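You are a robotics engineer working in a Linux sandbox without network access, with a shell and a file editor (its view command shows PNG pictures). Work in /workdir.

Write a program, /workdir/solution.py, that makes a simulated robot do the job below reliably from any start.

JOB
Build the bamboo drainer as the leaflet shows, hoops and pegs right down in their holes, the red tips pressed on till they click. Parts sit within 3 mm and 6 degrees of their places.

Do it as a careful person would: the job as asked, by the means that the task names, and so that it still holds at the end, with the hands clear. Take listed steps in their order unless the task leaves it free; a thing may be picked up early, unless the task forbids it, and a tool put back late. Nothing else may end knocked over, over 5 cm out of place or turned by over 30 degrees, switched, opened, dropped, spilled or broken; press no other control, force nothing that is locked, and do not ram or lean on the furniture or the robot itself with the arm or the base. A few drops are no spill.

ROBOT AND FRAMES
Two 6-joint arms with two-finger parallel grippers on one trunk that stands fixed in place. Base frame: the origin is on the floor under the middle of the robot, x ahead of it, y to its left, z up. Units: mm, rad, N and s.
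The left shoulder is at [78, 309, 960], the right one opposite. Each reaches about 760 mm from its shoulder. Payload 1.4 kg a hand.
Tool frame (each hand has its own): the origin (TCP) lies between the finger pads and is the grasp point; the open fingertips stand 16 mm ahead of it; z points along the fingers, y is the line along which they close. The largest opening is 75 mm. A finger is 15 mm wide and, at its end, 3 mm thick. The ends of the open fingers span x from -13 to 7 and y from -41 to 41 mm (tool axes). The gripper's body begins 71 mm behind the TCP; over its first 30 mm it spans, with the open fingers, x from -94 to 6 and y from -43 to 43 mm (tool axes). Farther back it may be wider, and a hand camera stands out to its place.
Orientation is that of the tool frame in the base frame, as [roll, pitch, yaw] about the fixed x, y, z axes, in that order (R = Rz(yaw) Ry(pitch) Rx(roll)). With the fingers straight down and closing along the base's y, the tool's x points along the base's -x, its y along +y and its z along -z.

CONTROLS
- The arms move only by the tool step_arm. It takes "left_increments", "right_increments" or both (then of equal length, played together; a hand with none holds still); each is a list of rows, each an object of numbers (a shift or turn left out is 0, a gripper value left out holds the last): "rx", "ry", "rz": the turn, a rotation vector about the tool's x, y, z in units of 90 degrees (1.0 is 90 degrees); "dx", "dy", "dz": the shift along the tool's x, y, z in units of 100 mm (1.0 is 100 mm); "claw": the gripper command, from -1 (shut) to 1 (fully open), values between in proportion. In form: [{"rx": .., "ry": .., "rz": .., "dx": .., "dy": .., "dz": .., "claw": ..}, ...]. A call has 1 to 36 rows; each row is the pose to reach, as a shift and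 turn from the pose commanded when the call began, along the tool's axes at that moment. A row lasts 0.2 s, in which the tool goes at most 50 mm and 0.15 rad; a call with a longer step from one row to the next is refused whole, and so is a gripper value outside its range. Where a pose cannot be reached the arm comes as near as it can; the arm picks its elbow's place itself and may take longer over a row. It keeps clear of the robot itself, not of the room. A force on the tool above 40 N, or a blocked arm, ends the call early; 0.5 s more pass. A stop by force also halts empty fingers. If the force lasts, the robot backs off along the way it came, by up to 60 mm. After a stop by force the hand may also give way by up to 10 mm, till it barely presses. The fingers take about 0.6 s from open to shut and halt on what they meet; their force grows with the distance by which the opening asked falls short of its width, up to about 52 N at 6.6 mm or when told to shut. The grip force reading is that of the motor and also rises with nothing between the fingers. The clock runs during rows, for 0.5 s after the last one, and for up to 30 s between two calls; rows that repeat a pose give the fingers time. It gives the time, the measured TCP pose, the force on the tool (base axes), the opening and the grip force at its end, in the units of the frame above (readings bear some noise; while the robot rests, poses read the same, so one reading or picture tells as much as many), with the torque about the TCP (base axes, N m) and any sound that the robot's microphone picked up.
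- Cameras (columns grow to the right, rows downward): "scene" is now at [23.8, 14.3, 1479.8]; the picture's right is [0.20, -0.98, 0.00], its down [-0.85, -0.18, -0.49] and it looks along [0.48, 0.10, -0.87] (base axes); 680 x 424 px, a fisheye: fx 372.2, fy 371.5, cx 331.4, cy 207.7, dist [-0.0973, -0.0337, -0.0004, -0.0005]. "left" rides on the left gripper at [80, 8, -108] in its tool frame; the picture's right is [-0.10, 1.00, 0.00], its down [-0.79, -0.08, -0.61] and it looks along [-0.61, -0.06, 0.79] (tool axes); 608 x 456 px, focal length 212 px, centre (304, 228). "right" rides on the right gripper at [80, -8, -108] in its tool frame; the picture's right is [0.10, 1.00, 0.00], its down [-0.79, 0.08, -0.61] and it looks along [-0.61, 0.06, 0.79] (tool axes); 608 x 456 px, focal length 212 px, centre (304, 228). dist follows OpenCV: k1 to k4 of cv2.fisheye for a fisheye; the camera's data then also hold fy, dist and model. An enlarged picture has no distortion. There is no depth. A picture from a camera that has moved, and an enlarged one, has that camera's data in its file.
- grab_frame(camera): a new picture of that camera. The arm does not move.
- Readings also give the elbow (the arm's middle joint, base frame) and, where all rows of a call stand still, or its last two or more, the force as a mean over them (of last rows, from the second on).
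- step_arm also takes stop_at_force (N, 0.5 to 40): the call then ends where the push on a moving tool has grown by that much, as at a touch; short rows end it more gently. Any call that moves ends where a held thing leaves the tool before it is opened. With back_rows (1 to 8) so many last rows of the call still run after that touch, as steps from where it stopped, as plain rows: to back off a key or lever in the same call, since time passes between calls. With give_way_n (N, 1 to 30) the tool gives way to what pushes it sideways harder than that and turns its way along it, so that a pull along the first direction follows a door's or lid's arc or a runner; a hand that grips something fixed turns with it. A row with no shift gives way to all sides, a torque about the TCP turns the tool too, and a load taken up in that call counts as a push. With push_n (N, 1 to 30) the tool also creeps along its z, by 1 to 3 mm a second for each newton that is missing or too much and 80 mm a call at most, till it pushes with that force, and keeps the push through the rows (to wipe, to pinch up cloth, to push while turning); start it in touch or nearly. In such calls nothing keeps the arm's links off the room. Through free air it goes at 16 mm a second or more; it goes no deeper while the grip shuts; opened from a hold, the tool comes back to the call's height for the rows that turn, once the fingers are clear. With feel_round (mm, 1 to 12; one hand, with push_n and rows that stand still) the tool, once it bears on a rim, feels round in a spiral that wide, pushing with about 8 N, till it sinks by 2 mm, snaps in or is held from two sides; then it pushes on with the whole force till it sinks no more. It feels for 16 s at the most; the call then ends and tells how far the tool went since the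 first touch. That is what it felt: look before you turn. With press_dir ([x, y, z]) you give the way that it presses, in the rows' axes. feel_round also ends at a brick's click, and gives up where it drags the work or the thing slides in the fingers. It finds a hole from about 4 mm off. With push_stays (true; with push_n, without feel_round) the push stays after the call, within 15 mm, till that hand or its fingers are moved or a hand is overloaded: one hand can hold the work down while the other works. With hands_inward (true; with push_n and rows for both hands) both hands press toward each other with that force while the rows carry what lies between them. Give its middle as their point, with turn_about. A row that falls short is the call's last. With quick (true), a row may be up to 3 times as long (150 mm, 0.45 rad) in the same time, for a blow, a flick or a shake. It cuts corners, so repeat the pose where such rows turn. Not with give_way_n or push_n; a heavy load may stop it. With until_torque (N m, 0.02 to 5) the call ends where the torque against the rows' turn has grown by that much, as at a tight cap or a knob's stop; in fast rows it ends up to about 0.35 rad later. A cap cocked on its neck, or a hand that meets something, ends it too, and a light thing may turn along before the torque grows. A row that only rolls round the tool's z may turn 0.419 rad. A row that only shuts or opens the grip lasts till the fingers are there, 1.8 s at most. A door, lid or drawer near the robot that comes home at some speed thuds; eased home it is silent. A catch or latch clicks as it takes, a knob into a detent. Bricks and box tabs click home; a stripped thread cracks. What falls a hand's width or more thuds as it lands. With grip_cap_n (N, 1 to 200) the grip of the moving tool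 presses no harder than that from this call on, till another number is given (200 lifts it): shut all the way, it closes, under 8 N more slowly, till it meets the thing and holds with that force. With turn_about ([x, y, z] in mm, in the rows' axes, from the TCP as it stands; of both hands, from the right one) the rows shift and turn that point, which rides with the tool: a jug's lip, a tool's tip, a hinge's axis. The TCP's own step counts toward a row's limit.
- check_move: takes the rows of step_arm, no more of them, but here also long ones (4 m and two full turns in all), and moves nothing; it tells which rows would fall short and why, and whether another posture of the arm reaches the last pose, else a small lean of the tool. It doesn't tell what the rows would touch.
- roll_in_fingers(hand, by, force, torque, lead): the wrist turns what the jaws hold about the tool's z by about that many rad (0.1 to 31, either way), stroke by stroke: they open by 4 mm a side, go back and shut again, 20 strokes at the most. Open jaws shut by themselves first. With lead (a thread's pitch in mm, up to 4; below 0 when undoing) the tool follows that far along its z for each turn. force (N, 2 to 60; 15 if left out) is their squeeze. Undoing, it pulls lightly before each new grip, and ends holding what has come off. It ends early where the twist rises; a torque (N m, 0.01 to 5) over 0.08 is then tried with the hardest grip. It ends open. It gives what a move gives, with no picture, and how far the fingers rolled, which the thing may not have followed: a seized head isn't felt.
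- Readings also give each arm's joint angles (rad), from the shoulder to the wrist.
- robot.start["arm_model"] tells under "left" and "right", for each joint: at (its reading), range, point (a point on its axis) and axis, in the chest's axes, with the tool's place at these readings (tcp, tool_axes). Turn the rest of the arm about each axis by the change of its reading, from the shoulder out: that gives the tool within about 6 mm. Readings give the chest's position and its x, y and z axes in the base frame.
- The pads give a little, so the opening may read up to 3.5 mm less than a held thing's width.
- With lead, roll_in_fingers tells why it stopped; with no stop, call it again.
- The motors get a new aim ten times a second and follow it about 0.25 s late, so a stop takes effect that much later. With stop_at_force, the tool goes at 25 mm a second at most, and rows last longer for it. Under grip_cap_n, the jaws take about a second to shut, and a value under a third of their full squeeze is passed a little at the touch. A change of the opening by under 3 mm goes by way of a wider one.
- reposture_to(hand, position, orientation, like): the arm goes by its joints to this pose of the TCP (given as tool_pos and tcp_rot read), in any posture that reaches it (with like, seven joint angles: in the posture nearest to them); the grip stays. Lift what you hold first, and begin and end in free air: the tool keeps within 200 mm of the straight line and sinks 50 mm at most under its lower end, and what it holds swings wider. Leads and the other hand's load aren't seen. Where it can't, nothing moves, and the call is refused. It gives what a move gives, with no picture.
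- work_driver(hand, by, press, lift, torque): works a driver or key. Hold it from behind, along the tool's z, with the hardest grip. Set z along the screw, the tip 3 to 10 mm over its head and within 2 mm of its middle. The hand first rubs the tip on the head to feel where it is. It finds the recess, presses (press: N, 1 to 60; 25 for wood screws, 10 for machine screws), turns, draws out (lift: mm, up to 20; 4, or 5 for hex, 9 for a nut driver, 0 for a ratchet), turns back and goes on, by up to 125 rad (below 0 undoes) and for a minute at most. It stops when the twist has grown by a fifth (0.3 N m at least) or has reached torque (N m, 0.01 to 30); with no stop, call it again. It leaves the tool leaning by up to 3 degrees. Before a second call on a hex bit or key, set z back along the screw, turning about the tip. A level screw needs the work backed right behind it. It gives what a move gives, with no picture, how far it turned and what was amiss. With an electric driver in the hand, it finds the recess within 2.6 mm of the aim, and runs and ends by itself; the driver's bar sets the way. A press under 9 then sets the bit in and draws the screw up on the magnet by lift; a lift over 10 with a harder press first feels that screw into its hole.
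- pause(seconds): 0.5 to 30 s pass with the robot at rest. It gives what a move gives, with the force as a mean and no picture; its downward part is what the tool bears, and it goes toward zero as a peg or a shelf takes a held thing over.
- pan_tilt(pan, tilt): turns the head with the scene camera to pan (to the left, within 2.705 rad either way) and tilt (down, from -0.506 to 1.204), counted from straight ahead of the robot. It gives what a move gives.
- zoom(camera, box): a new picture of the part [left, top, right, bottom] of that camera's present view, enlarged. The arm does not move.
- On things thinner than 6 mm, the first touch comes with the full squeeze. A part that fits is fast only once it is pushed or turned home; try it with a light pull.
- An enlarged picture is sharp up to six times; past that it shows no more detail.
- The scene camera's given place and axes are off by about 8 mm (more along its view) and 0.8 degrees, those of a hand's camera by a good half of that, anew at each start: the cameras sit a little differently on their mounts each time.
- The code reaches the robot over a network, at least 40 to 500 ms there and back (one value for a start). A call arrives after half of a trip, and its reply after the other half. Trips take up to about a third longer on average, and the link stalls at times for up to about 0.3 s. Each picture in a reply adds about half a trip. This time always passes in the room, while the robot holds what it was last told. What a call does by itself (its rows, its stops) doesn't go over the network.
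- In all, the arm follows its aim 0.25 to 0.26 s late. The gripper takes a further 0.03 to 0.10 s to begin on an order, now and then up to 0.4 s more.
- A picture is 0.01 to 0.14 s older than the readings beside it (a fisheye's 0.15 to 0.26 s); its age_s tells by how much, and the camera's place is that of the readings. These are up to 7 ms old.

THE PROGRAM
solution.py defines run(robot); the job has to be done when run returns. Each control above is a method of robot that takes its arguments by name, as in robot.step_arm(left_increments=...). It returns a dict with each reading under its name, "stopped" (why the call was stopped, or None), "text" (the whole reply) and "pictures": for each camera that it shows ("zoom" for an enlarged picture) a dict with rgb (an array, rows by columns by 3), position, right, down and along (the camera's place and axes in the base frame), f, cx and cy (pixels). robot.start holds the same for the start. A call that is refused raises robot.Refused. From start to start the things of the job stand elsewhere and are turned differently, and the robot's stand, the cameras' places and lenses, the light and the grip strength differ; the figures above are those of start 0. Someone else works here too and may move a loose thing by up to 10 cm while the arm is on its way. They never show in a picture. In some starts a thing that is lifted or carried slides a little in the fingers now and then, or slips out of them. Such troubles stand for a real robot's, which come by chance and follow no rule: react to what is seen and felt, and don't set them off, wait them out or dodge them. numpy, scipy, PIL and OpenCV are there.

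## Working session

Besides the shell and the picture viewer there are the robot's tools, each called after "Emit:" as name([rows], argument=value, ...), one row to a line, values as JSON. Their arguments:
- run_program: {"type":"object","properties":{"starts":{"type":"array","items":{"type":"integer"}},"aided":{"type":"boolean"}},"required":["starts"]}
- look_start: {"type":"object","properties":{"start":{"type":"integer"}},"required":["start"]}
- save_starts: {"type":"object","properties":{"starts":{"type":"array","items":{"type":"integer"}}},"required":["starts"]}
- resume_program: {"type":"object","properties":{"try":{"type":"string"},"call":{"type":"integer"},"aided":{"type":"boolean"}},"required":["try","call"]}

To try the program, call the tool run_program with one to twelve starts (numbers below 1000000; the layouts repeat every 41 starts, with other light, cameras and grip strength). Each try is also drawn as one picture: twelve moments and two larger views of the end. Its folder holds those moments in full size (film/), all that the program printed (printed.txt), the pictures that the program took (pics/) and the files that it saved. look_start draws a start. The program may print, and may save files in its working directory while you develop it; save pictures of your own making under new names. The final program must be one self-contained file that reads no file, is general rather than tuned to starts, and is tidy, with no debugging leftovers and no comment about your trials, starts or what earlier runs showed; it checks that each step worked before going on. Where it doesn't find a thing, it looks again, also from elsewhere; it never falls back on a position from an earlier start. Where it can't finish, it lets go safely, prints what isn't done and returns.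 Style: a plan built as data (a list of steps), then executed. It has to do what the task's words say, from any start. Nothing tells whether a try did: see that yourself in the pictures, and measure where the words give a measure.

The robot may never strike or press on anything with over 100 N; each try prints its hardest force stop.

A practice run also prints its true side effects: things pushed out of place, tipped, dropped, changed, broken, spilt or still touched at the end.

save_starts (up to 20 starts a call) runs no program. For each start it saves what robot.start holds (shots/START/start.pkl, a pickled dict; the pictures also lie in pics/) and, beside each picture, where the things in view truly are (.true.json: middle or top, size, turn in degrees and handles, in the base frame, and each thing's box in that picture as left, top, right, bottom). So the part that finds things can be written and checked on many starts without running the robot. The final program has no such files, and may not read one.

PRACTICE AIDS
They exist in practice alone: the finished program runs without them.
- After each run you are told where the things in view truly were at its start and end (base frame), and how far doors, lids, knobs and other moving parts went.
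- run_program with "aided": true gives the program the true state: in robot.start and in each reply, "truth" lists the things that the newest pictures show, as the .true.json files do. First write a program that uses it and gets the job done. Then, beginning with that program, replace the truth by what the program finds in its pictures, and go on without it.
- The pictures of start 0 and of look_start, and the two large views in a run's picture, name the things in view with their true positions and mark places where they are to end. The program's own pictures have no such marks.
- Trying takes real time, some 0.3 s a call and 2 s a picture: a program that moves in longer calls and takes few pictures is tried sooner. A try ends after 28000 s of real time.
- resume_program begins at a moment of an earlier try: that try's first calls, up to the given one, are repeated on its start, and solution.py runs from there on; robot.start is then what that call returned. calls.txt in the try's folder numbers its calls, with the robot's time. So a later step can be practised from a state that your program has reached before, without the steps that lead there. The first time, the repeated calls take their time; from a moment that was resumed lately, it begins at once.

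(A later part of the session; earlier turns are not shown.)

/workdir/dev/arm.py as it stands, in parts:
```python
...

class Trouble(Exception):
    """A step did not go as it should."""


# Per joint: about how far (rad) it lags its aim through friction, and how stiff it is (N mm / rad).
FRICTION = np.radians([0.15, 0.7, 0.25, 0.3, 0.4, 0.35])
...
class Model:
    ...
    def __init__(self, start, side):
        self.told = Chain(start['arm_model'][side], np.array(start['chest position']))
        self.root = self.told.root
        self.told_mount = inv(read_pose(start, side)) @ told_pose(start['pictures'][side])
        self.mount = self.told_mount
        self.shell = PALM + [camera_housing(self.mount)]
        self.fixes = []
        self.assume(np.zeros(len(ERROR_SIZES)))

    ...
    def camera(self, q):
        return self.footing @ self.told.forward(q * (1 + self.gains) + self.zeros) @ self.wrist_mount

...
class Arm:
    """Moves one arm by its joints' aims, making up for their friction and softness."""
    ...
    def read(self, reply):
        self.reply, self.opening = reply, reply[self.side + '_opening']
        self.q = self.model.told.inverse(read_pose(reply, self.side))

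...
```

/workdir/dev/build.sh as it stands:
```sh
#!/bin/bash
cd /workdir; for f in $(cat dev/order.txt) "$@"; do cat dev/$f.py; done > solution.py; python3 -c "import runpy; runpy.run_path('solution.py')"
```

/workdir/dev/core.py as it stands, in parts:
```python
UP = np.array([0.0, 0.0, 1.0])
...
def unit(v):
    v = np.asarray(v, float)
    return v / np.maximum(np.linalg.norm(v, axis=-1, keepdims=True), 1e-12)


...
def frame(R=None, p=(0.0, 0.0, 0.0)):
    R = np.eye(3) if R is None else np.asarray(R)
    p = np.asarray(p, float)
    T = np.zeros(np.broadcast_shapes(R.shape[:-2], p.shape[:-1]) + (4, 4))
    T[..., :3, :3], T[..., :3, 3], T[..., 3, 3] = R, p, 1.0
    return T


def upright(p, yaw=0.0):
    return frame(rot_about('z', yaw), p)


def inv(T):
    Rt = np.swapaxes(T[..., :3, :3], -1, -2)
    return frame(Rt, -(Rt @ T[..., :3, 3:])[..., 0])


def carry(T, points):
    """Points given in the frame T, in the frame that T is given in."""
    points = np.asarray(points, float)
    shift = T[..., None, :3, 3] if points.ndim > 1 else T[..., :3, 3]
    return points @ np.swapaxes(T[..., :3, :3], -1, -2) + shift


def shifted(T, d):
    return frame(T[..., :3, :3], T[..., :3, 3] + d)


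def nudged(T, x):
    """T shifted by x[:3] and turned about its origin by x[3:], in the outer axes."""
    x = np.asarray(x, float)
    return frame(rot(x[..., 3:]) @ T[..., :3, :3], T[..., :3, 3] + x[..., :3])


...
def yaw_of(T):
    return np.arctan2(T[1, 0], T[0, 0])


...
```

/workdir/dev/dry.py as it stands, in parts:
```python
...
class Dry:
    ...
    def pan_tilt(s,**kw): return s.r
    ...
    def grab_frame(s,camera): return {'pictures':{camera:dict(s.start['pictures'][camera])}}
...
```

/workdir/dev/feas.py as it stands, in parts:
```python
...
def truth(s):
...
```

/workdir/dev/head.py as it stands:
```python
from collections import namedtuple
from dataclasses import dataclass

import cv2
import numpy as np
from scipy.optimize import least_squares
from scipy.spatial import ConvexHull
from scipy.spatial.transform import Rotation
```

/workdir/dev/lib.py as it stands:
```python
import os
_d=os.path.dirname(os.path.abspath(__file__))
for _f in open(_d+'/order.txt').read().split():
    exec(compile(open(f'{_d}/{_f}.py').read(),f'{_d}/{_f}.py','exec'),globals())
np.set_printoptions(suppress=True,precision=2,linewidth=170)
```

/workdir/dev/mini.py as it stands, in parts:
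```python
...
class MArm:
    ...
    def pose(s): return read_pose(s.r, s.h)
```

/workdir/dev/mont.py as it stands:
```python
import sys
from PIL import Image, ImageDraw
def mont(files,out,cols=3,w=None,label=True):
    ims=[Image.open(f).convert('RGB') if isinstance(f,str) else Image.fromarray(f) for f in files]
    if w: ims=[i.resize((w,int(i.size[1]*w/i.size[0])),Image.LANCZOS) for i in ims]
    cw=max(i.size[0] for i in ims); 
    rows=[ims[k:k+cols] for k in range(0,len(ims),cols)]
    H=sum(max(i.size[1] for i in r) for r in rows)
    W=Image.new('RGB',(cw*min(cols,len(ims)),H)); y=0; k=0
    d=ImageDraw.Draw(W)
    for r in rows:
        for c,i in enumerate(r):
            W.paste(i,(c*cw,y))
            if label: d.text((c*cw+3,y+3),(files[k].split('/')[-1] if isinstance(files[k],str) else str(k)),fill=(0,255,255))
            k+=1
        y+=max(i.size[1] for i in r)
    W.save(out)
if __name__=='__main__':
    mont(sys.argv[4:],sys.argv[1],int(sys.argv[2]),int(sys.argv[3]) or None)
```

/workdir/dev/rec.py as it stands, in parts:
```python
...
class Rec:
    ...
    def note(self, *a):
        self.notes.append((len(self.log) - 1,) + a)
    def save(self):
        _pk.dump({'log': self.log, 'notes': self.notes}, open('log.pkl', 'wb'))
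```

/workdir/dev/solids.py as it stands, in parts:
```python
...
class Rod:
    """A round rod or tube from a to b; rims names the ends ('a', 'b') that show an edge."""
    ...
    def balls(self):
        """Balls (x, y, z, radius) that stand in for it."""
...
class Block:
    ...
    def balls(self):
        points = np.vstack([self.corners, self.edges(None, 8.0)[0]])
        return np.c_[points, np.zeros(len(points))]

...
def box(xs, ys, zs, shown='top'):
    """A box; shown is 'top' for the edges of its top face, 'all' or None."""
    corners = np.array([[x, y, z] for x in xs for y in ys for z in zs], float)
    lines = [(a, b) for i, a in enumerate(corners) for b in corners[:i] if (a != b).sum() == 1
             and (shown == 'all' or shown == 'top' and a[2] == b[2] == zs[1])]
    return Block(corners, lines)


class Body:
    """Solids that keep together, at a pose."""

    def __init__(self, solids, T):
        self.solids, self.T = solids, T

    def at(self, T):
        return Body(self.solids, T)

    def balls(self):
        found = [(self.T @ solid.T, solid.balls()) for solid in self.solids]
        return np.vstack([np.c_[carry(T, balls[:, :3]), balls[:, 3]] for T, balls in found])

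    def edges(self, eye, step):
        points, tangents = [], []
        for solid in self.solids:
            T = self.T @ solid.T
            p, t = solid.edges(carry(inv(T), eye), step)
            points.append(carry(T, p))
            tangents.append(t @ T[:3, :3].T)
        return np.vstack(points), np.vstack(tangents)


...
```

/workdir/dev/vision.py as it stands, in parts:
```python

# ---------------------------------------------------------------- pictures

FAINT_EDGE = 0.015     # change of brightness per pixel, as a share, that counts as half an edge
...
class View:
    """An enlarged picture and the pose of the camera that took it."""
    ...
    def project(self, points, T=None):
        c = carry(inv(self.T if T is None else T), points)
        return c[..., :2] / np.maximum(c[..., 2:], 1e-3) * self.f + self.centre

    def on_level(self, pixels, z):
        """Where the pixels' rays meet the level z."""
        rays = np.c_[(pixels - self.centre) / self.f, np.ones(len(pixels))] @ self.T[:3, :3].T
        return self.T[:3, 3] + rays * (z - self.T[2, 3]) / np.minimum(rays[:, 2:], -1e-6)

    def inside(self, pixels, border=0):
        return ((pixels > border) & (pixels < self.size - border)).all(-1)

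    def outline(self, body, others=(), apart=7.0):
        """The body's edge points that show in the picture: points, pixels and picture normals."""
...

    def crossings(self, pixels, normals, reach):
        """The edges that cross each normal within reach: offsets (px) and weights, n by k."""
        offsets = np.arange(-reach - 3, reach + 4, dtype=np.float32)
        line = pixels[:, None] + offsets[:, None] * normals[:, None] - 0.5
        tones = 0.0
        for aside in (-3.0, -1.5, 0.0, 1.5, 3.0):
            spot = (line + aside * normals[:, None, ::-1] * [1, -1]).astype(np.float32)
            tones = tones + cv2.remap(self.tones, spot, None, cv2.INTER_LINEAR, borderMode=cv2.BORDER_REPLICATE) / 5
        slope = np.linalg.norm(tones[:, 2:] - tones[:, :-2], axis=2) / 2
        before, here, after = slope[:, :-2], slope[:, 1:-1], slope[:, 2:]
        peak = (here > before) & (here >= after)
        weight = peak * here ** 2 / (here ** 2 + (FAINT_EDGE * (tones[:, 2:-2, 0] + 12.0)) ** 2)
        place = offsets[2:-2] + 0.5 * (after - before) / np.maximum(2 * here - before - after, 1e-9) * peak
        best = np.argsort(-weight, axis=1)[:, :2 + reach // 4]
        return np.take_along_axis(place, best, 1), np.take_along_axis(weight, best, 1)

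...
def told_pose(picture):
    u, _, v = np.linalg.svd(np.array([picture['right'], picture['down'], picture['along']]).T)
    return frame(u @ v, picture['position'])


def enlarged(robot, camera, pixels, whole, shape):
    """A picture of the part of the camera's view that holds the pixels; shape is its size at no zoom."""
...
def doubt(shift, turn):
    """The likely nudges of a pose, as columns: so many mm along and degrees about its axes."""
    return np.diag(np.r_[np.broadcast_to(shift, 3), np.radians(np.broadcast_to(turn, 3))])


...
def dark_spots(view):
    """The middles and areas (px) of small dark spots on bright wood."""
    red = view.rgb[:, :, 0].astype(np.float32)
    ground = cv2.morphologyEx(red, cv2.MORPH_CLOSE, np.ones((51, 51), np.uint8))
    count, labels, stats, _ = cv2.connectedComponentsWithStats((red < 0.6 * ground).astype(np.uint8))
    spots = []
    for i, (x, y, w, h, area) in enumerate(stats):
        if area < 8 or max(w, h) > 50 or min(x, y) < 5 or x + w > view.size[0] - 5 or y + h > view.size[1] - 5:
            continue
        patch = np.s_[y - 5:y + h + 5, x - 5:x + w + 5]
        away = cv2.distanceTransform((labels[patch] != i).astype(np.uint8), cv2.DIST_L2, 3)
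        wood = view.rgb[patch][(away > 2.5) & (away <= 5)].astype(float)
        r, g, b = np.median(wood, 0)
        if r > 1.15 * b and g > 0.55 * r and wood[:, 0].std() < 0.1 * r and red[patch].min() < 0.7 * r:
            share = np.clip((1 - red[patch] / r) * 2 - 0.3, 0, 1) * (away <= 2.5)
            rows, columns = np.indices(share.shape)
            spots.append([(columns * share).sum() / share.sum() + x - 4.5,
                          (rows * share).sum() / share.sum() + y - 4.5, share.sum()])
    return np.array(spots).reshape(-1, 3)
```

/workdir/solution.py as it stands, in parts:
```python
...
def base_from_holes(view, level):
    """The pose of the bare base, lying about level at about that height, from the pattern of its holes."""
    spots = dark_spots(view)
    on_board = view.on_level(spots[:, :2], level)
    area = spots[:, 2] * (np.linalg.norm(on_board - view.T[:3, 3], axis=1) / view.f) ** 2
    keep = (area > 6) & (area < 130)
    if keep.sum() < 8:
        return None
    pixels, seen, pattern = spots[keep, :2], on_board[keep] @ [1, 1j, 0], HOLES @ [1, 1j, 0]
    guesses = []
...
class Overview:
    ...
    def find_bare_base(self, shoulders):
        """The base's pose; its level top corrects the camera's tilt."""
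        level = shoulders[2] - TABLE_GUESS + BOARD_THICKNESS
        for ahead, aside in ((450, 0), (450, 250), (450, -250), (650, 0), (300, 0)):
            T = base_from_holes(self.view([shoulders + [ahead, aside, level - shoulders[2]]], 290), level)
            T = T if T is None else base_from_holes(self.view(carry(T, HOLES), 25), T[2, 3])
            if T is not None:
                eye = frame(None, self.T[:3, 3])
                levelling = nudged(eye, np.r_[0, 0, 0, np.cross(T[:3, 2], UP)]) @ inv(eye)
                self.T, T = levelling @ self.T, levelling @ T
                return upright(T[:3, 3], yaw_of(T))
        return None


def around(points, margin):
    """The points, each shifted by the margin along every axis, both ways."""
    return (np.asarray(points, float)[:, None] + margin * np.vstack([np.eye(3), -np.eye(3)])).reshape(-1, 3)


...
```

```bash
cd /workdir/dev; python3 - <<'EOF'
import re
s=open('head.py').read()
s=s.replace("from collections import namedtuple\n","from collections import namedtuple\nfrom copy import copy\n")
open('head.py','w').write(s)

s=open('solids.py').read()
s=s.replace('''class Body:
    """Solids''','''def placed(solids, T):
    """The solids of a frame T, in the frame that T is given in."""
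    solids = [copy(solid) for solid in solids]
    for solid in solids:
        solid.T, solid.middle = T @ solid.T, carry(T, solid.middle)
    return solids


class Body:
    """Solids''')
open('solids.py','w').write(s)

s=open('vision.py').read()
s=s.replace("if r > 1.15 * b and g > 0.55 * r and wood[:, 0].std() < 0.1 * r and red[patch].min() < 0.7 * r:","if r > 1.15 * b and g > 0.55 * r and wood[:, 0].std() < 0.1 * r and red[patch][away == 0].min() < 0.7 * r:")
s=s.replace('''    def crossings(self''','''    def covered(self, bodies):
        """A mask of the pixels that the bodies' rods take up."""
        mask = np.zeros(self.rgb.shape[:2], np.uint8)
        for body in bodies:
            for solid in body.solids:
                pixels = self.project(Body([solid], body.T).edges(self.T[:3, 3], 3.0)[0])
                if solid.reach < 100 and len(pixels):
                    cv2.fillConvexPoly(mask, cv2.convexHull(pixels.astype(np.int32)), 1)
        return cv2.dilate(mask, np.ones((5, 5), np.uint8)) > 0

    def crossings(self''')
open('vision.py','w').write(s)
EOF
cat > parts.py <<'EOF'


# ---------------------------------------------------------------- the drainer's parts

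@dataclass(eq=False)
class Kind:
    """A kind of thing.  A part's frame lies in the middle of its lower end, a board's in that of its top face."""
    name: str
    solids: list
    tint: str                # its colour, and
    probes: list             # points at which that shows from above
    turns: int               # in how many ways it can be turned and still be the same
    height: float = 0.0
    width: float = 0.0       # between the fingers
    grips: tuple = ()        # heights at which it can be held
    in_fingers: float = 3.0  # how far ahead of the TCP it is held
    squeeze: float = 200.0   # N
    travel: float = 0.0      # how deep it goes into its place
    push: tuple = (2, 6)     # the least and the most with which it is pressed home (N)
    feet: tuple = ((0, 0, 0),)
    slots: tuple = ()        # the parts that come in it: kind, x, y


def upright_rod(bottom, top, radius, x=0.0, y=0.0, **more):
    return Rod([x, y, bottom], [x, y, top], radius, **more)


ROUND = 36
BOARD_THICKNESS, PACKING_THICKNESS = 25.0, 20.0
NUB_LENGTH, TENON_LENGTH, LEG_LENGTH, CUP_FLOOR, HALF_SPAN = 8.0, 16.0, 17.0, 2.5, 45.0

# On the base, whose ring lies toward +x.
HOOP_ROWS = (-138.15, -106.15, -74.15, -42.15)
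LONG_PEG_HOLES = ((4.65, 52.15), (71.65, 52.15))
SHORT_PEG_HOLES = ((4.65, -47.85), (71.65, -47.85))
RING_MIDDLE, RING_HEIGHT = (123.5, 2.2), 12.0
HOLES = np.array([(x, side * HALF_SPAN, 0.0) for x in HOOP_ROWS for side in (1, -1)]
                 + [(x, y, 0.0) for x, y in LONG_PEG_HOLES + SHORT_PEG_HOLES])
BOARD = box((-163.5, 163.5), (-84.0, 84.0), (-BOARD_THICKNESS, 0.0))
RING = upright_rod(0.0, RING_HEIGHT, 33.4, *RING_MIDDLE, bore=30.1, rims='ab')
MOUTHS = [upright_rod(-0.01, 0.0, radius, x, y, rims='b') for (x, y, _), radius in zip(HOLES, [2.9] * 8 + [4.9] * 4)]


def hoop(name, height):
    bar, corner = height - 3.0, 14.0
    bend = np.linspace(0, np.pi / 2, 5)
    half = [(HALF_SPAN, 2.5)] + list(zip(HALF_SPAN - corner * (1 - np.cos(bend)), bar - corner * (1 - np.sin(bend))))
    line = [(0, y, z) for y, z in half] + [(0, -y, z) for y, z in half[::-1]]
    solids = [Rod(a, b, 2.95) for a, b in zip(line, line[1:])]
    solids += [upright_rod(0.0, 2.5, 1.7, y=y, radius_b=2.95, rims='a') for y in (HALF_SPAN, -HALF_SPAN)]
    return Kind(name, solids, 'grey', [(0, y, bar) for y in (-20, 20)], 2, height, width=6.0, grips=(bar,),
                travel=LEG_LENGTH, push=(10, 24), feet=((0, HALF_SPAN, 0), (0, -HALF_SPAN, 0)))


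def peg(name, height):
    shoulder = height - NUB_LENGTH
    solids = [upright_rod(0.0, 2.5, 3.6, radius_b=4.9, rims='a'), upright_rod(2.5, TENON_LENGTH, 4.9),
              upright_rod(TENON_LENGTH, shoulder, 6.85, rims='ab'), upright_rod(shoulder, height - 2, 3.9),
              upright_rod(height - 2, height, 3.9, radius_b=3.05, rims='b')]
    return Kind(name, solids, 'bamboo', [(0, 0, 35), (0, 0, shoulder - 12)], ROUND, height, width=14.0,
                grips=(shoulder - 14, shoulder - 30), travel=TENON_LENGTH, push=(10, 24))


TALL_HOOP, LOW_HOOP = hoop('tall hoop', 115.3), hoop('low hoop', 79.7)
LONG_PEG, SHORT_PEG = peg('long peg', 133.0), peg('short peg', 93.0)
CUP = Kind('cup', [upright_rod(0.0, 90.0, 29.0, bore=26.6, rims='ab'), upright_rod(0.0, CUP_FLOOR, 4.0)],
           'red', [(15, 0, 88), (-15, 0, 88), (0, 15, 88), (0, -15, 88)], ROUND, 90.0, width=58.0, grips=(78.0,),
           in_fingers=0.0, squeeze=20.0, travel=RING_HEIGHT)
DIVIDER = Kind('divider', [box((-25, 25), (-1.15, 1.15), (0, 80), 'all'), box((-1.15, 1.15), (-25, 25), (0, 80), 'all'),
                           upright_rod(80.0, 108.5, 6.9, rims='ab')],
               'grey', [(0, 0, z) for z in (60, 80, 100)], 4, 110.0, width=14.0, grips=(103.0,),
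               in_fingers=5.0, travel=CUP.height - CUP_FLOOR)
TIP = Kind('red tip', [upright_rod(0.0, 16.0, 8.75, rims='a'), upright_rod(16.0, 19.5, 8.75, radius_b=7.5, rims='b')],
           'red', [(0, 0, 6), (3, 3, 16), (-3, -3, 16)], ROUND, 19.5, width=17.5, grips=(15.0,),
           in_fingers=7.0, travel=NUB_LENGTH, push=(10, 30))
BASE = Kind('base', [BOARD, RING] + MOUTHS, 'red',
            [(RING_MIDDLE[0] + x, RING_MIDDLE[1] + y, 10) for x, y in ((32, 0), (-32, 0), (0, 32), (0, -32))], 1)
PACKINGS = [
    Kind('hoop packing', [box((-94.5, 94.5), (-129.5, 129.5), (-PACKING_THICKNESS, 0.0))], 'grey', [], 1,
         slots=((LOW_HOOP, -66, -60), (TALL_HOOP, -22, -60), (LOW_HOOP, 22, -60), (TALL_HOOP, 66, -60))),
    Kind('peg packing', [box((-74.5, 74.5), (-129.5, 129.5), (-PACKING_THICKNESS, 0.0))], 'grey', [], 1,
         slots=((LONG_PEG, -35, 85), (LONG_PEG, 35, 85), (SHORT_PEG, -35, 20), (SHORT_PEG, 35, 20))),
]
LOOSE_PARTS = [CUP, DIVIDER, TIP, TIP, TIP, TIP]


# ---------------------------------------------------------------- the plan

# number: the leaflet's step; spot: where the part's lower end comes to lie, in the base's frame;
# host: the kind of part that it goes into or onto.
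Step = namedtuple('Step', 'number kind spot host')
LEAFLET = (
    [Step(2, TALL_HOOP, (x, 0.0, -LEG_LENGTH), None) for x in HOOP_ROWS[:2]]
    + [Step(3, LOW_HOOP, (x, 0.0, -LEG_LENGTH), None) for x in HOOP_ROWS[2:]]
    + [Step(4, CUP, (*RING_MIDDLE, 0.0), None), Step(5, DIVIDER, (*RING_MIDDLE, CUP_FLOOR), CUP)]
    + [Step(6, LONG_PEG, (x, y, -TENON_LENGTH), None) for x, y in LONG_PEG_HOLES]
    + [Step(7, SHORT_PEG, (x, y, -TENON_LENGTH), None) for x, y in SHORT_PEG_HOLES]
    + [Step(8, TIP, (x, y, kind.height - TENON_LENGTH - NUB_LENGTH), kind)
       for kind, holes in ((LONG_PEG, LONG_PEG_HOLES), (SHORT_PEG, SHORT_PEG_HOLES)) for x, y in holes])
EOF
cat > survey.py <<'EOF'


# ---------------------------------------------------------------- finding things

class Trouble(Exception):
    """A step did not go as it should."""


# A colour's range of (r - g) / (r + g) and of (g - b) / (g + b).
TINTS = {'red': ((0.27, 1.0), (-0.3, 0.4)), 'grey': ((-0.1, 0.1), (-0.12, 0.13)),
         'bamboo': ((0.07, 0.33), (0.2, 0.6))}
TABLE_GUESS = 220.0    # about how far the table lies under the shoulders
HEAD_TILT = 0.8
SEARCH_AREAS, SEARCH_REACH = ((470, 330), (470, -330), (470, 0)), 240.0    # ahead of the chest and to its left


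def around(points, margin):
    """The points, each shifted by the margin along every axis, both ways."""
    return (np.asarray(points, float)[:, None] + margin * np.vstack([np.eye(3), -np.eye(3)])).reshape(-1, 3)


def base_from_holes(view, level):
    """The pose of the bare base, lying about level at about that height, from the pattern of its holes."""
    spots = dark_spots(view)
    on_board = view.on_level(spots[:, :2], level)
    area = spots[:, 2] * (np.linalg.norm(on_board - view.T[:3, 3], axis=1) / view.f) ** 2
    keep = (area > 6) & (area < 130)
    if keep.sum() < 8:
        return None
    pixels, seen, pattern = spots[keep, :2], on_board[keep] @ [1, 1j, 0], HOLES @ [1, 1j, 0]
    guesses = []
    for a, b in ((0, 7), (1, 6), (6, 11), (7, 9), (8, 11), (9, 10)):
        turn = (seen[:, None] - seen) / (pattern[a] - pattern[b])
        for i, j in np.argwhere(np.abs(np.abs(turn) - 1) < 0.25):
            middle = seen[i] - turn[i, j] * pattern[a]
            miss = np.abs((middle + turn[i, j] * pattern)[:, None] - seen)
            guesses.append((np.minimum(miss.min(1), 14).sum(), miss.argmin(1), miss.min(1) < 12,
                            upright([middle.real, middle.imag, level], np.angle(turn[i, j]))))
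    for _, nearest, found, T in sorted(guesses, key=lambda guess: guess[0])[:6]:
        for tolerance in (6.0, 3.0, 1.5, 1.0):
            if found.sum() < 5:
                break
            nudge = least_squares(lambda x: (view.project(carry(nudged(T, x), HOLES[found]))
                                             - pixels[nearest[found]]).ravel(), np.zeros(6), loss='soft_l1').x
            T = nudged(T, nudge)
            miss = np.linalg.norm(view.project(carry(T, HOLES))[:, None] - pixels, axis=2)
            nearest, found = miss.argmin(1), miss.min(1) < tolerance
        if found.sum() >= 9 and T[2, 2] > 0.95:
            return T
    return None


def tint_masks(view):
    light, red, yellow = cv2.split(view.tones)
    green = light + (yellow - red) / 3
    shares = np.dstack([red / (2 * green + red + 6), yellow / (2 * green - yellow + 6)])
    return {name: cv2.dilate(cv2.inRange(shares, *zip(*ranges)), np.ones((5, 5), np.uint8)) > 0
            for name, ranges in TINTS.items()}


def edge_maps(view, count=12):
    """For each of so many directions, how clearly an edge lies across it at or beside each pixel."""
    across, down = (cv2.Sobel(view.tones, cv2.CV_32F, *order) / 8 for order in ((1, 0), (0, 1)))
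    whole, faint = (across ** 2 + down ** 2).sum(2), 1.5 * FAINT_EDGE * (view.tones[..., 0] + 12)
    parts = [((np.cos(angle) * across + np.sin(angle) * down) ** 2).sum(2) for angle in np.arange(count) * np.pi / count]
    return np.array([cv2.dilate(((part / (whole + 1e-6)) ** 6 * part / (part + faint ** 2)).astype(np.float32),
                                np.ones((3, 3), np.uint8)) for part in parts])


def likely_poses(view, solids, probes, attitudes, reach, known):
    """Poses, each one of the attitudes shifted level by up to reach, at which the picture shows the solids'
    outline and the probes' colours, apart from the known bodies.  Gives each with its rating."""
    free = ~view.covered(known)
    tints, edges = {name: mask & free for name, mask in tint_masks(view).items()}, edge_maps(view) * free

    def looked_up(points):
        return tuple(np.moveaxis(np.clip(view.project(points), 0, view.size - 1).astype(int), -1, 0)[::-1])

    line = np.arange(-reach, reach, 2.5)
    shifts = np.stack([*np.meshgrid(line, line), np.zeros((len(line),) * 2)], -1).reshape(-1, 3)
    rated = []
    for i, T in enumerate(attitudes):
        near, misses = shifts, np.zeros(len(shifts))
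        for tint, point in probes:
            misses += ~tints[tint][looked_up(carry(T, point) + near)]
            near, misses = near[misses <= len(probes) / 4], misses[misses <= len(probes) / 4]
        points, _, normals = view.outline(Body(solids, T), apart=5.0)
        slant = np.round(np.arctan2(normals[:, 1], normals[:, 0]) * len(edges) / np.pi).astype(int) % len(edges)
        for count, kept in ((24, 300), (120, 30)):
            some = np.linspace(0, len(points) - 1, min(len(points), count)).astype(int)
            rating = edges[(slant[some], *looked_up(points[some] + near[:, None]))].sum(1) / max(len(some), 1)
            best = np.argsort(-rating)[:kept * (1 + 10 // len(attitudes))]
            near, rating = near[best], rating[best]
        rated.append(np.c_[rating, near, np.full(len(near), i)])
    rated, poses = np.vstack(rated), []
    while len(rated) and len(poses) < 5:
        best = rated[rated[:, 0].argmax()]
        poses.append((best[0], shifted(attitudes[int(best[4])], best[1:4])))
        rated = rated[np.linalg.norm(rated[:, 1:3] - best[1:3], axis=1) > 12]
    return poses


class Thing:
    """Something on the table.  Its pose is given in its holder's frame, if it has a holder."""

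    def __init__(self, kind, pose=None, holder=None):
        self.kind, self.pose, self.holder, self.contents = kind, pose, None, []
        self.put(pose, holder)
        for part, x, y in kind.slots:
            Thing(part, upright([x, y, -part.travel]), self)

    def put(self, pose, holder=None):
        if self.holder:
            self.holder.contents.remove(self)
        self.pose, self.holder = pose, holder
        if holder:
            holder.contents.append(self)

    @property
    def T(self):
        return self.holder.T @ self.pose if self.holder else self.pose

    def whole(self):
        """Its solids and those of its contents."""
        return self.kind.solids + [solid for part in self.contents for solid in placed(part.kind.solids, part.pose)]

    def probes(self):
        return [(self.kind.tint, point) for point in self.kind.probes] + [
            (part.kind.tint, carry(part.pose, point)) for part in self.contents for point in part.kind.probes]


class Bench:
    """The things on the table as the scene camera sees them.  It keeps still and fixes the frame of all poses."""

    def __init__(self, robot):
        self.robot, self.chest = robot, np.array(robot.start['chest position'])
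        robot.pan_tilt(pan=0.0, tilt=HEAD_TILT)
        robot.pause(seconds=0.5)
        self.lens = robot.grab_frame(camera='scene')['pictures']['scene']
        self.camera, self.views = told_pose(self.lens), []
        self.base = Thing(BASE, self.find_bare_base())
        self.table = self.base.T[2, 3] - BOARD_THICKNESS
        self.things = [self.base] + [Thing(kind) for kind in PACKINGS + LOOSE_PARTS]
        self.parts = [part for thing in self.things[1:] for part in thing.contents or [thing]]

    def view(self, points, margin):
        """An enlarged picture of the points; one taken since the last review serves if it is about as sharp."""
        lens, points = self.lens, around(points, margin)
        for view in self.views:
            pixels = view.project(points)
            if view.inside(pixels, -10).all() and np.ptp(pixels, axis=0).max() > min(0.6 * view.size[0], view.f / 9 - 150):
                return view
        seen = carry(inv(self.camera), points)
        K = np.array([[lens['f'], 0, lens['cx']], [0, lens['fy'], lens['cy']], [0, 0, 1]])
        pixels = cv2.fisheye.distortPoints((seen[:, :2] / seen[:, 2:])[None], K, np.array(lens['dist'], float))[0]
        size = lens['rgb'].shape[1::-1]
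        self.views.append(View(enlarged(self.robot, 'scene', pixels, size, (size[0], size[0])), self.camera))
        return self.views[-1]

    def find_bare_base(self):
        """The base's pose; its level top corrects the camera's tilt."""
        level = self.chest[2] - TABLE_GUESS + BOARD_THICKNESS
        for ahead, aside in ((450, 0), (450, 250), (450, -250), (650, 0), (300, 0)):
            T = base_from_holes(self.view([[self.chest[0] + ahead, self.chest[1] + aside, level]], 290), level)
            self.views = []
            T = T if T is None else base_from_holes(self.view(carry(T, HOLES), 25), T[2, 3])
            self.views = []
            if T is not None:
                eye = frame(None, self.camera[:3, 3])
                levelling = nudged(eye, np.r_[0, 0, 0, np.cross(T[:3, 2], UP)]) @ inv(eye)
                self.camera, T = levelling @ self.camera, levelling @ T
                return upright(T[:3, 3], yaw_of(T))
        raise Trouble('the base is nowhere to be seen')

    def bodies(self, but=()):
        """What is known to stand on the table, piece by piece."""
        return [Body(piece.kind.solids, piece.T) for thing in self.things if thing.pose is not None
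                for piece in [thing] + thing.contents if piece not in but]

    def confirm(self, thing, T):
        """Whether the thing is seen at about that pose; if so it takes the pose at which it is seen."""
        body = Body(thing.whole(), T)
        fit = align(self.view(body.balls()[:, :3], 15.0), body, self.bodies([thing] + thing.contents),
                    doubt((2.5, 2.5, 0.3), (0.05, 0.05, 2.0)), tries=30)
        if fit.support < (0.55 if thing.kind.height == 0 else 0.7):
            return False
        thing.put(upright(fit.T[:3, 3], yaw_of(fit.T)))
        return True

    def search(self, thing, middles, reach):
        """Looks for the thing standing within reach of these points; whether it is found."""
        solids, found = thing.whole(), []
        radius = np.linalg.norm(Body(solids, np.eye(4)).balls()[:, :2], axis=1).max()
        yaws = np.arange(0, 2 * np.pi / thing.kind.turns, 4.5 / radius if thing.kind.turns < ROUND else 1)
        rises = [BOARD_THICKNESS] if thing is self.base else [PACKING_THICKNESS] + [0.0] * (thing.kind.height > 0)
        for x, y in middles:
            view = self.view([[x, y, self.table], [x, y, self.table + 80]], reach + 70)
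            attitudes = [upright([x, y, self.table + rise], yaw) for rise in rises for yaw in yaws]
            found += likely_poses(view, solids, thing.probes(), attitudes, reach, self.bodies([thing] + thing.contents))
        return any(self.confirm(thing, T) for _, T in sorted(found, key=lambda pair: -pair[0])[:4])

    def review(self):
        """Brings all poses up to date.  What is seen nowhere has the pose None."""
        self.views, lost = [], []
        for thing in self.things:
            if thing.probes() and (thing.pose is None or not self.confirm(thing, thing.pose)):
                lost.append((thing, [] if thing.pose is None else [thing.pose[:2, 3]]))
                thing.put(None)
        for thing, last_seen in lost:
            if not self.search(thing, last_seen, 130.0):
                self.search(thing, self.chest[:2] + SEARCH_AREAS, SEARCH_REACH)
EOF
python3 - <<'EOF'
s=open('arm.py').read()
s=s.replace('''class Trouble(Exception):
    """A step did not go as it should."""


''','')
open('arm.py','w').write(s)
EOF
cat > exp_survey.py <<'EOF'
_align=align
def align(*a,**k):
    f=_align(*a,**k); print('%.2f'%f.support,end=' '); return f
def run(robot):
    robot=Rec(robot)
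    try:
        arms=[Arm(robot,h) for h in ('left','right')]
        for a in arms: a.travel(a.rest,930)
        b=Bench(robot); t=_tm.process_time(); b.review(); print('|',robot.npic,'%.0fs'%(_tm.process_time()-t)); t=_tm.process_time(); b.review(); print('|',robot.npic,'%.0fs'%(_tm.process_time()-t))
        robot.note('things',b.camera,b.base.T,[(p.kind.name,None if (p.holder or p).pose is None else p.T) for p in b.parts])
    except Trouble as e: print(e)
    finally: robot.save()
EOF
cd ..; dev/build.sh rec exp_survey; cat dev/dry.py | head -30
```

```text
import sys, pickle, runpy, os, numpy as np
from scipy.spatial.transform import Rotation as R
class Dry:
    class Refused(Exception): pass
    def __init__(s,n):
        s.start=pickle.load(open(f'/workdir/shots/{n}/start.pkl','rb')); s.r=dict(s.start); s.r['pictures']={}
    def step_arm(s,**kw):
        s.r=dict(s.r)
        for h in ('left','right'):
            rows=kw.get(h+'_increments')
            if rows:
                assert len(rows)<=36; row=rows[-1]; Q=R.from_euler('xyz',s.r[h+'_tcp_rot'])
                s.r[h+'_tool_pos']=list(s.r[h+'_tool_pos']+Q.apply([row.get(k,0)*100 for k in ('dx','dy','dz')]))
                s.r[h+'_tcp_rot']=list((Q*R.from_rotvec([row.get(k,0)*np.pi/2 for k in ('rx','ry','rz')])).as_euler('xyz'))
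        return s.r
    def pan_tilt(s,**kw): return s.r
    pause=pan_tilt
    def grab_frame(s,camera): return {'pictures':{camera:dict(s.start['pictures'][camera])}}
    def zoom(s,camera,box):
        W,H=(680,424) if camera=='scene' else (608,456)
        if box[0]<0 or box[1]<0 or box[2]>W or box[3]>H: print('BOX',camera,box)
        return {'pictures':{'zoom':dict(s.start['pictures'][camera])}}
os.chdir('/tmp'); runpy.run_path('/workdir/solution.py')['run'](Dry(int(sys.argv[1])))
```

```bash
cd /workdir; python3 - <<'EOF'
s=open('dev/survey.py').read()
s=s.replace("np.ptp(pixels, axis=0).max() > min(0.6 * view.size[0], view.f / 9 - 150):","(view.f > SHARP_ENOUGH or np.ptp(pixels, axis=0).max() > 400):")
s=s.replace("HEAD_TILT = 0.8\n","HEAD_TILT = 0.8\nSHARP_ENOUGH = 1150.0  # focal length (px)\n")
open('dev/survey.py','w').write(s)
EOF
cat > dev/fake.py <<'EOF'
import sys; sys.path.insert(0,'dev')
import lib
from lib import *; from logs import Log; from feas import truth
import time
class Fake:
    def __init__(s,n):
        L=Log(f'runs/014_start{n}'); s.start=L.log[0][2]; s.lens=L.pic(0); s.n=0
        s.src=[L.pic(i) for i in sorted(L.meta) if i>0 and L.log[L.meta[i][0]][1].get('camera')=='scene']; s.src.sort(key=lambda p:p['f'])
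    def pan_tilt(s,**k): pass
    pause=pan_tilt
    def grab_frame(s,camera): return {'pictures':{'scene':s.lens}}
    def zoom(s,camera,box):
        s.n+=1; l=s.lens; K=np.array([[l['f'],0,l['cx']],[0,l['fy'],l['cy']],[0,0,1]]); b=np.array(box,float)
        c=(b[:2]+b[2:])/2; u=cv2.fisheye.undistortPoints(np.array([[c,[b[0],c[1]],[b[2],c[1]]]]),K,np.array(l['dist']))[0]
        r=unit(np.c_[u,np.ones(3)])@told_pose(l)[:3,:3].T; z=r[0]; x=unit(r[2]-r[1]); x=unit(x-z*(x@z)); y=np.cross(z,x)
        f=340/np.tan(np.arccos(r[1]@r[2])/2); R=np.array([x,y,z]).T; Ko=np.array([[f,0,339.5],[0,f,339.5],[0,0,1]]); out=np.zeros((680,680,3),np.uint8)
        for p in s.src:
            Ks=np.array([[p['f'],0,p['cx']-.5],[0,p['f'],p['cy']-.5],[0,0,1]]); H=Ks@told_pose(p)[:3,:3].T@R@np.linalg.inv(Ko)
            out=cv2.warpPerspective(p['rgb'],H,(680,680),dst=out,flags=cv2.WARP_INVERSE_MAP|cv2.INTER_LINEAR,borderMode=cv2.BORDER_TRANSPARENT)
        return {'pictures':{'zoom':dict(rgb=out,f=f,cx=340.,cy=340.,position=l['position'],right=x,down=y,along=z)}}
_al=lib.align
def al(*a,**k):
    f=_al(*a,**k); print('%.2f'%f.support,end=' '); return f
lib.align=al
for n in map(int,sys.argv[1:]):
    r=Fake(n); b=Bench(r); t=time.time(); b.review(); print('|',r.n,'%.0fs'%(time.time()-t),end=' ');t=time.time(); b.review(); print('|',r.n,'%.0fs'%(time.time()-t))
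    tb,P=truth(n); C=b.base.T@inv(tb)
    print('  ',n,' '.join('%s:%s'%(p.kind.name.split()[-1],'LOST' if (p.holder or p).pose is None else '%.1f'%min([np.linalg.norm((C@q[1])[:3,3]-p.T[:3,3]) for q in P if q[0] is p.kind])) for p in b.parts))
EOF
OMP_NUM_THREADS=1 python3 dev/fake.py 5 8 17 1 3 11 18 19
```

```text
Traceback (most recent call last):
  File "/workdir/dev/fake.py", line 26, in <module>
    r=Fake(n); b=Bench(r); t=time.time(); b.review(); print('|',r.n,'%.0fs'%(time.time()-t),end=' ');t=time.time(); b.review(); print('|',r.n,'%.0fs'%(time.time()-t))
                 ~~~~~^^^
  File "/workdir/dev/survey.py", line 142, in __init__
    self.base = Thing(BASE, self.find_bare_base())
                            ~~~~~~~~~~~~~~~~~~~^^
  File "/workdir/dev/survey.py", line 174, in find_bare_base
    raise Trouble('the base is nowhere to be seen')
lib.Trouble: the base is nowhere to be seen
```

```bash
cd /workdir; cat > /tmp/t.py <<'EOF'
import sys; sys.argv=sys.argv[:1]; sys.path.insert(0,'dev')
from fake import *
r=Fake(5); z=r.zoom
def zz(**k):
    o=z(**k); p=o['pictures']['zoom']; print(k,p['f'],len(dark_spots(View(p,np.eye(4))))); cv2.imwrite(f'/tmp/z{r.n}.png',p['rgb'][:,:,::-1]); return o
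r.zoom=zz
print([(p['f'],p['cx'],p['cy']) for p in r.src][:4])
try: Bench(r)
except Trouble: pass
EOF
python3 /tmp/t.py; python3 dev/mont.py /tmp/a.png 2 500 /tmp/z1.png /tmp/z2.png
```

```text
[(804.5, 339.5, 71.8), (821.8, -226.0, -53.4), (837.2, 904.7, -58.1), (1033.3, 90.6, -112.8)]
{'camera': 'scene', 'box': [209, 179, 454, 424]} 987.9344783228607 27
{'camera': 'scene', 'box': [126, 201, 349, 424]} 1064.5420356067068 25
{'camera': 'scene', 'box': [314, 201, 537, 424]} 1064.3973661985674 20
{'camera': 'scene', 'box': [223, 135, 441, 352]} 1117.8963880360443 34
{'camera': 'scene', 'box': [251, 232, 374, 355]} 2039.0435539740938 9
{'camera': 'scene', 'box': [199, 160, 464, 424]} 904.5268028976786 36
```

```bash
cd /workdir; python3 - <<'EOF'
s=open('dev/fake.py').read()
a=s.index("        c=(b[:2]+b[2:])/2;"); b=s.index("        for p in s.src:")
s=s[:a]+"""        u=cv2.fisheye.undistortPoints(np.array([[b[:2],b[2:],b[[0,3]],b[[2,1]]]]),K,np.array(l['dist']))[0]; lo,hi=u.min(0),u.max(0)
        f=680/(hi-lo).max(); cx,cy=340-(lo+hi)/2*f; R=told_pose(l)[:3,:3]; x,y,z=R.T; Ko=np.array([[f,0,cx-.5],[0,f,cy-.5],[0,0,1]]); out=np.zeros((680,680,3),np.uint8)
"""+s[b:].replace("cx=340.,cy=340.","cx=cx,cy=cy")
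open('dev/fake.py','w').write(s)
EOF
OMP_NUM_THREADS=1 python3 dev/fake.py 5 8 17 1 3 11 18 19
```

```text
0.89 0.83 0.87 0.62 0.84 0.77 0.00 0.89 0.00 0.00 0.92 0.00 0.00 0.90 0.00 0.93 | 8 28s 0.89 0.87 0.87 0.90 0.77 0.91 0.92 0.90 0.93 | 11 0s
   5 hoop:1.9 hoop:1.3 hoop:1.3 hoop:0.7 peg:1.6 peg:2.4 peg:1.6 peg:1.6 cup:1.3 divider:26.2 tip:1.5 tip:1.9 tip:1.7 tip:1.6
0.93 0.80 0.86 0.66 0.82 0.79 0.00 0.00 0.91 0.00 0.00 0.00 0.92 0.00 0.00 0.53 0.56 0.00 0.00 0.53 0.56 | 11 42s 0.93 0.84 0.86 0.83 0.80 0.95 0.95 0.00 0.00 0.53 0.56 0.00 0.00 0.53 0.56 | 19 2s
   8 hoop:1.8 hoop:2.2 hoop:1.7 hoop:2.2 peg:0.5 peg:0.8 peg:0.5 peg:0.9 cup:2.2 divider:23.5 tip:0.5 tip:0.2 tip:LOST tip:LOST
0.89 0.77 0.89 0.64 0.90 0.87 0.00 0.00 0.84 0.00 0.88 0.00 0.89 0.85 | 9 25s 0.89 0.82 0.90 0.89 0.87 0.88 0.84 0.89 0.91 | 13 0s
   17 hoop:1.2 hoop:1.0 hoop:1.0 hoop:1.2 peg:1.2 peg:1.7 peg:1.4 peg:1.8 cup:1.8 divider:1.6 tip:2.0 tip:1.4 tip:1.5 tip:2.1
0.90 0.86 0.88 0.66 0.91 0.74 0.90 0.90 0.00 0.97 0.00 0.93 | 9 27s 0.90 0.90 0.88 0.92 0.74 0.92 0.92 0.97 0.96 | 13 0s
   1 hoop:2.5 hoop:2.2 hoop:1.9 hoop:2.5 peg:0.8 peg:1.8 peg:70.2 peg:1.0 cup:1.8 divider:25.6 tip:0.2 tip:43.5 tip:1.0 tip:0.6
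0.89 0.86 0.91 0.72 0.76 0.90 0.00 0.88 0.00 0.89 0.93 | 9 30s 0.89 0.89 0.91 0.73 0.76 0.92 0.91 0.92 0.97 | 13 0s
   3 hoop:1.9 hoop:1.3 hoop:1.1 hoop:0.4 peg:1.1 peg:1.8 peg:1.8 peg:2.3 cup:26.4 divider:25.6 tip:2.0 tip:1.7 tip:2.6 tip:2.5
0.87 0.79 0.89 0.67 0.91 0.78 0.89 0.00 0.89 0.00 0.00 0.92 0.00 0.00 0.93 | 8 55s 0.87 0.83 0.89 0.91 0.79 0.89 0.89 0.92 0.93 | 11 0s
   11 hoop:2.7 hoop:2.5 hoop:2.4 hoop:1.3 peg:1.6 peg:1.8 peg:1.1 peg:2.6 cup:3.2 divider:28.2 tip:2.8 tip:1.6 tip:2.1 tip:2.3
0.91 0.83 0.90 0.90 0.74 0.93 0.00 0.00 0.93 0.00 0.93 0.92 | 9 24s 0.90 0.87 0.90 0.96 0.74 0.90 0.89 0.93 0.91 | 13 0s
   18 hoop:1.9 hoop:1.2 hoop:0.6 hoop:1.0 peg:70.1 peg:1.5 peg:0.8 peg:1.2 cup:1.7 divider:25.6 tip:1.6 tip:1.1 tip:1.6 tip:24.4
0.91 0.81 0.89 0.72 0.80 0.00 0.00 0.00 0.87 0.00 0.00 0.87 0.00 0.88 0.00 0.90 | 8 42s 0.91 0.86 0.89 0.72 0.81 0.87 0.87 0.88 0.90 | 11 0s
   19 hoop:3.6 hoop:3.2 hoop:2.8 hoop:2.4 peg:3.1 peg:2.6 peg:1.8 peg:2.6 cup:26.3 divider:26.4 tip:2.7 tip:2.9 tip:1.5 tip:1.7
```

```bash
cd /workdir; python3 - <<'EOF'
s=open('dev/survey.py').read()
a=s.index("def likely_poses"); b=s.index("class Thing:")
s=s[:a]+'''def likely_poses(view, solids, probes, spots, attitudes, known):
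    """Poses, each one of the attitudes at one of the spots, at which the picture shows the solids' outline
    and the probes' colours, apart from the known bodies.  Gives each with its rating."""
    free = ~view.covered(known)
    tints, edges = {name: mask & free for name, mask in tint_masks(view).items()}, edge_maps(view) * free

    def looked_up(points):
        return tuple(np.moveaxis(np.clip(view.project(points), 0, view.size - 1).astype(int), -1, 0)[::-1])

    rated, middle = [], spots.mean(0)
    for i, T in enumerate(attitudes):
        near, misses = spots, np.zeros(len(spots))
        for tint, point in probes:
            misses += ~tints[tint][looked_up(carry(T, point) + near)]
            near, misses = near[misses <= len(probes) / 4], misses[misses <= len(probes) / 4]
        points, _, normals = view.outline(Body(solids, shifted(T, middle)), apart=5.0)
        slant = np.round(np.arctan2(normals[:, 1], normals[:, 0]) * len(edges) / np.pi).astype(int) % len(edges)
        for count, kept in ((24, 300), (120, 30)):
            some = np.linspace(0, len(points) - 1, min(len(points), count)).astype(int)
            rating = edges[(slant[some], *looked_up(points[some] - middle + near[:, None]))].sum(1) / max(len(some), 1)
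            best = np.argsort(-rating)[:kept * (1 + 10 // len(attitudes))]
            near, rating = near[best], rating[best]
        rated.append(np.c_[rating, near, np.full(len(near), i)])
    rated, poses = np.vstack(rated), []
    while len(rated) and len(poses) < 5:
        best = rated[rated[:, 0].argmax()]
        poses.append((best[0], shifted(attitudes[int(best[4])], best[1:4])))
        rated = rated[np.linalg.norm(rated[:, 1:3] - best[1:3], axis=1) > 12]
    return poses


'''+s[b:]
a=s.index("    def search(self"); b=s.index("    def review(self")
s=s[:a]+'''    def ground(self, points):
        """The height of what lies under the points: the table, the base or a packing."""
        heights = np.full(len(points), self.table)
        for board in self.things:
            if not board.kind.height and board.pose is not None:
                over = np.abs(carry(inv(board.T), points)[:, :2]) < board.kind.solids[0].corners[-1, :2]
                heights[over.all(1)] = board.T[2, 3]
        return heights

    def search(self, thing, middles, reach):
        """Looks for the thing standing within reach of these points; whether it is found."""
        solids, found, line = thing.whole(), [], np.arange(-reach, reach, 2.5)
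        radius = np.linalg.norm(Body(solids, np.eye(4)).balls()[:, :2], axis=1).max()
        yaws = np.arange(0, 2 * np.pi / thing.kind.turns, 5.0 / radius if thing.kind.turns < ROUND else 1)
        for x, y in middles:
            view = self.view([[x, y, self.table], [x, y, self.table + 80]], reach + 70)
            spots = np.stack(np.meshgrid(x + line, y + line, self.table), -1).reshape(-1, 3)
            spots[:, 2] = self.ground(spots) if thing.kind.height else self.table - solids[0].corners[0, 2]
            found += likely_poses(view, solids, thing.probes(), spots, upright([0, 0, 0], yaws),
                                  self.bodies([thing] + thing.contents))
        return any(self.confirm(thing, T) for _, T in sorted(found, key=lambda pair: -pair[0])[:4])

'''+s[b:]
open('dev/survey.py','w').write(s)
EOF
(OMP_NUM_THREADS=1 python3 dev/fake.py 5 8 17 1 > /tmp/o1 &  OMP_NUM_THREADS=1 python3 dev/fake.py 3 11 18 19 > /tmp/o2; wait; cat /tmp/o1 /tmp/o2)
```

```text
0.89 0.83 0.87 0.84 0.79 0.89 0.93 0.92 0.90 | 8 27s 0.89 0.87 0.87 0.90 0.81 0.91 0.93 0.92 0.90 | 11 0s
   5 hoop:1.9 hoop:1.3 hoop:1.3 hoop:0.7 peg:1.6 peg:2.4 peg:1.6 peg:1.6 cup:1.3 divider:0.6 tip:1.5 tip:1.6 tip:2.0 tip:1.8
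0.93 0.80 0.86 0.82 0.82 0.93 0.93 0.91 0.92 | 10 40s 0.93 0.84 0.86 0.83 0.82 0.90 0.94 0.91 0.93 | 14 0s
   8 hoop:1.8 hoop:2.2 hoop:1.7 hoop:2.2 peg:0.5 peg:0.8 peg:0.5 peg:0.9 cup:2.2 divider:1.9 tip:0.4 tip:0.3 tip:0.4 tip:0.3
0.89 0.77 0.89 0.89 0.87 0.84 0.88 0.89 0.85 | 9 23s 0.89 0.82 0.90 0.89 0.87 0.84 0.84 0.89 0.85 | 13 0s
   17 hoop:1.2 hoop:1.0 hoop:1.0 hoop:1.2 peg:1.2 peg:1.7 peg:1.4 peg:1.8 cup:1.9 divider:1.7 tip:1.8 tip:1.5 tip:1.5 tip:1.8
0.90 0.86 0.88 0.85 0.81 0.90 0.90 0.92 0.93 | 9 25s 0.90 0.90 0.88 0.92 0.81 0.90 0.90 0.97 0.93 | 13 0s
   1 hoop:2.5 hoop:2.2 hoop:1.9 hoop:2.5 peg:0.8 peg:1.8 peg:70.2 peg:1.0 cup:1.8 divider:1.4 tip:0.4 tip:43.7 tip:1.0 tip:0.8
0.89 0.86 0.91 0.81 0.81 0.89 0.88 0.90 0.93 | 9 29s 0.89 0.89 0.91 0.83 0.81 0.89 0.91 0.90 0.93 | 13 0s
   3 hoop:1.9 hoop:1.3 hoop:1.1 hoop:0.4 peg:1.1 peg:1.8 peg:1.8 peg:2.3 cup:1.0 divider:0.3 tip:2.4 tip:1.7 tip:1.8 tip:2.3
0.87 0.79 0.89 0.85 0.83 0.89 0.92 0.93 0.88 | 8 56s 0.87 0.83 0.89 0.91 0.85 0.89 0.92 0.93 0.89 | 11 0s
   11 hoop:2.7 hoop:2.5 hoop:2.4 hoop:1.3 peg:1.6 peg:1.8 peg:1.1 peg:2.5 cup:3.2 divider:2.8 tip:2.7 tip:2.0 tip:2.3 tip:1.6
0.91 0.83 0.90 0.90 0.82 0.93 0.93 0.93 0.92 | 9 24s 0.90 0.87 0.90 0.96 0.82 0.93 0.92 0.93 0.91 | 13 0s
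   18 hoop:1.9 hoop:1.2 hoop:0.6 hoop:1.0 peg:70.1 peg:1.5 peg:0.8 peg:1.2 cup:1.7 divider:1.4 tip:1.6 tip:1.1 tip:1.6 tip:24.4
0.91 0.82 0.89 0.81 0.85 0.87 0.87 0.88 0.87 | 8 40s 0.91 0.86 0.89 0.81 0.85 0.87 0.87 0.88 0.90 | 11 0s
   19 hoop:3.6 hoop:3.2 hoop:2.8 hoop:2.4 peg:3.1 peg:2.6 peg:1.8 peg:2.6 cup:3.8 divider:3.3 tip:2.7 tip:2.9 tip:1.5 tip:1.7
```

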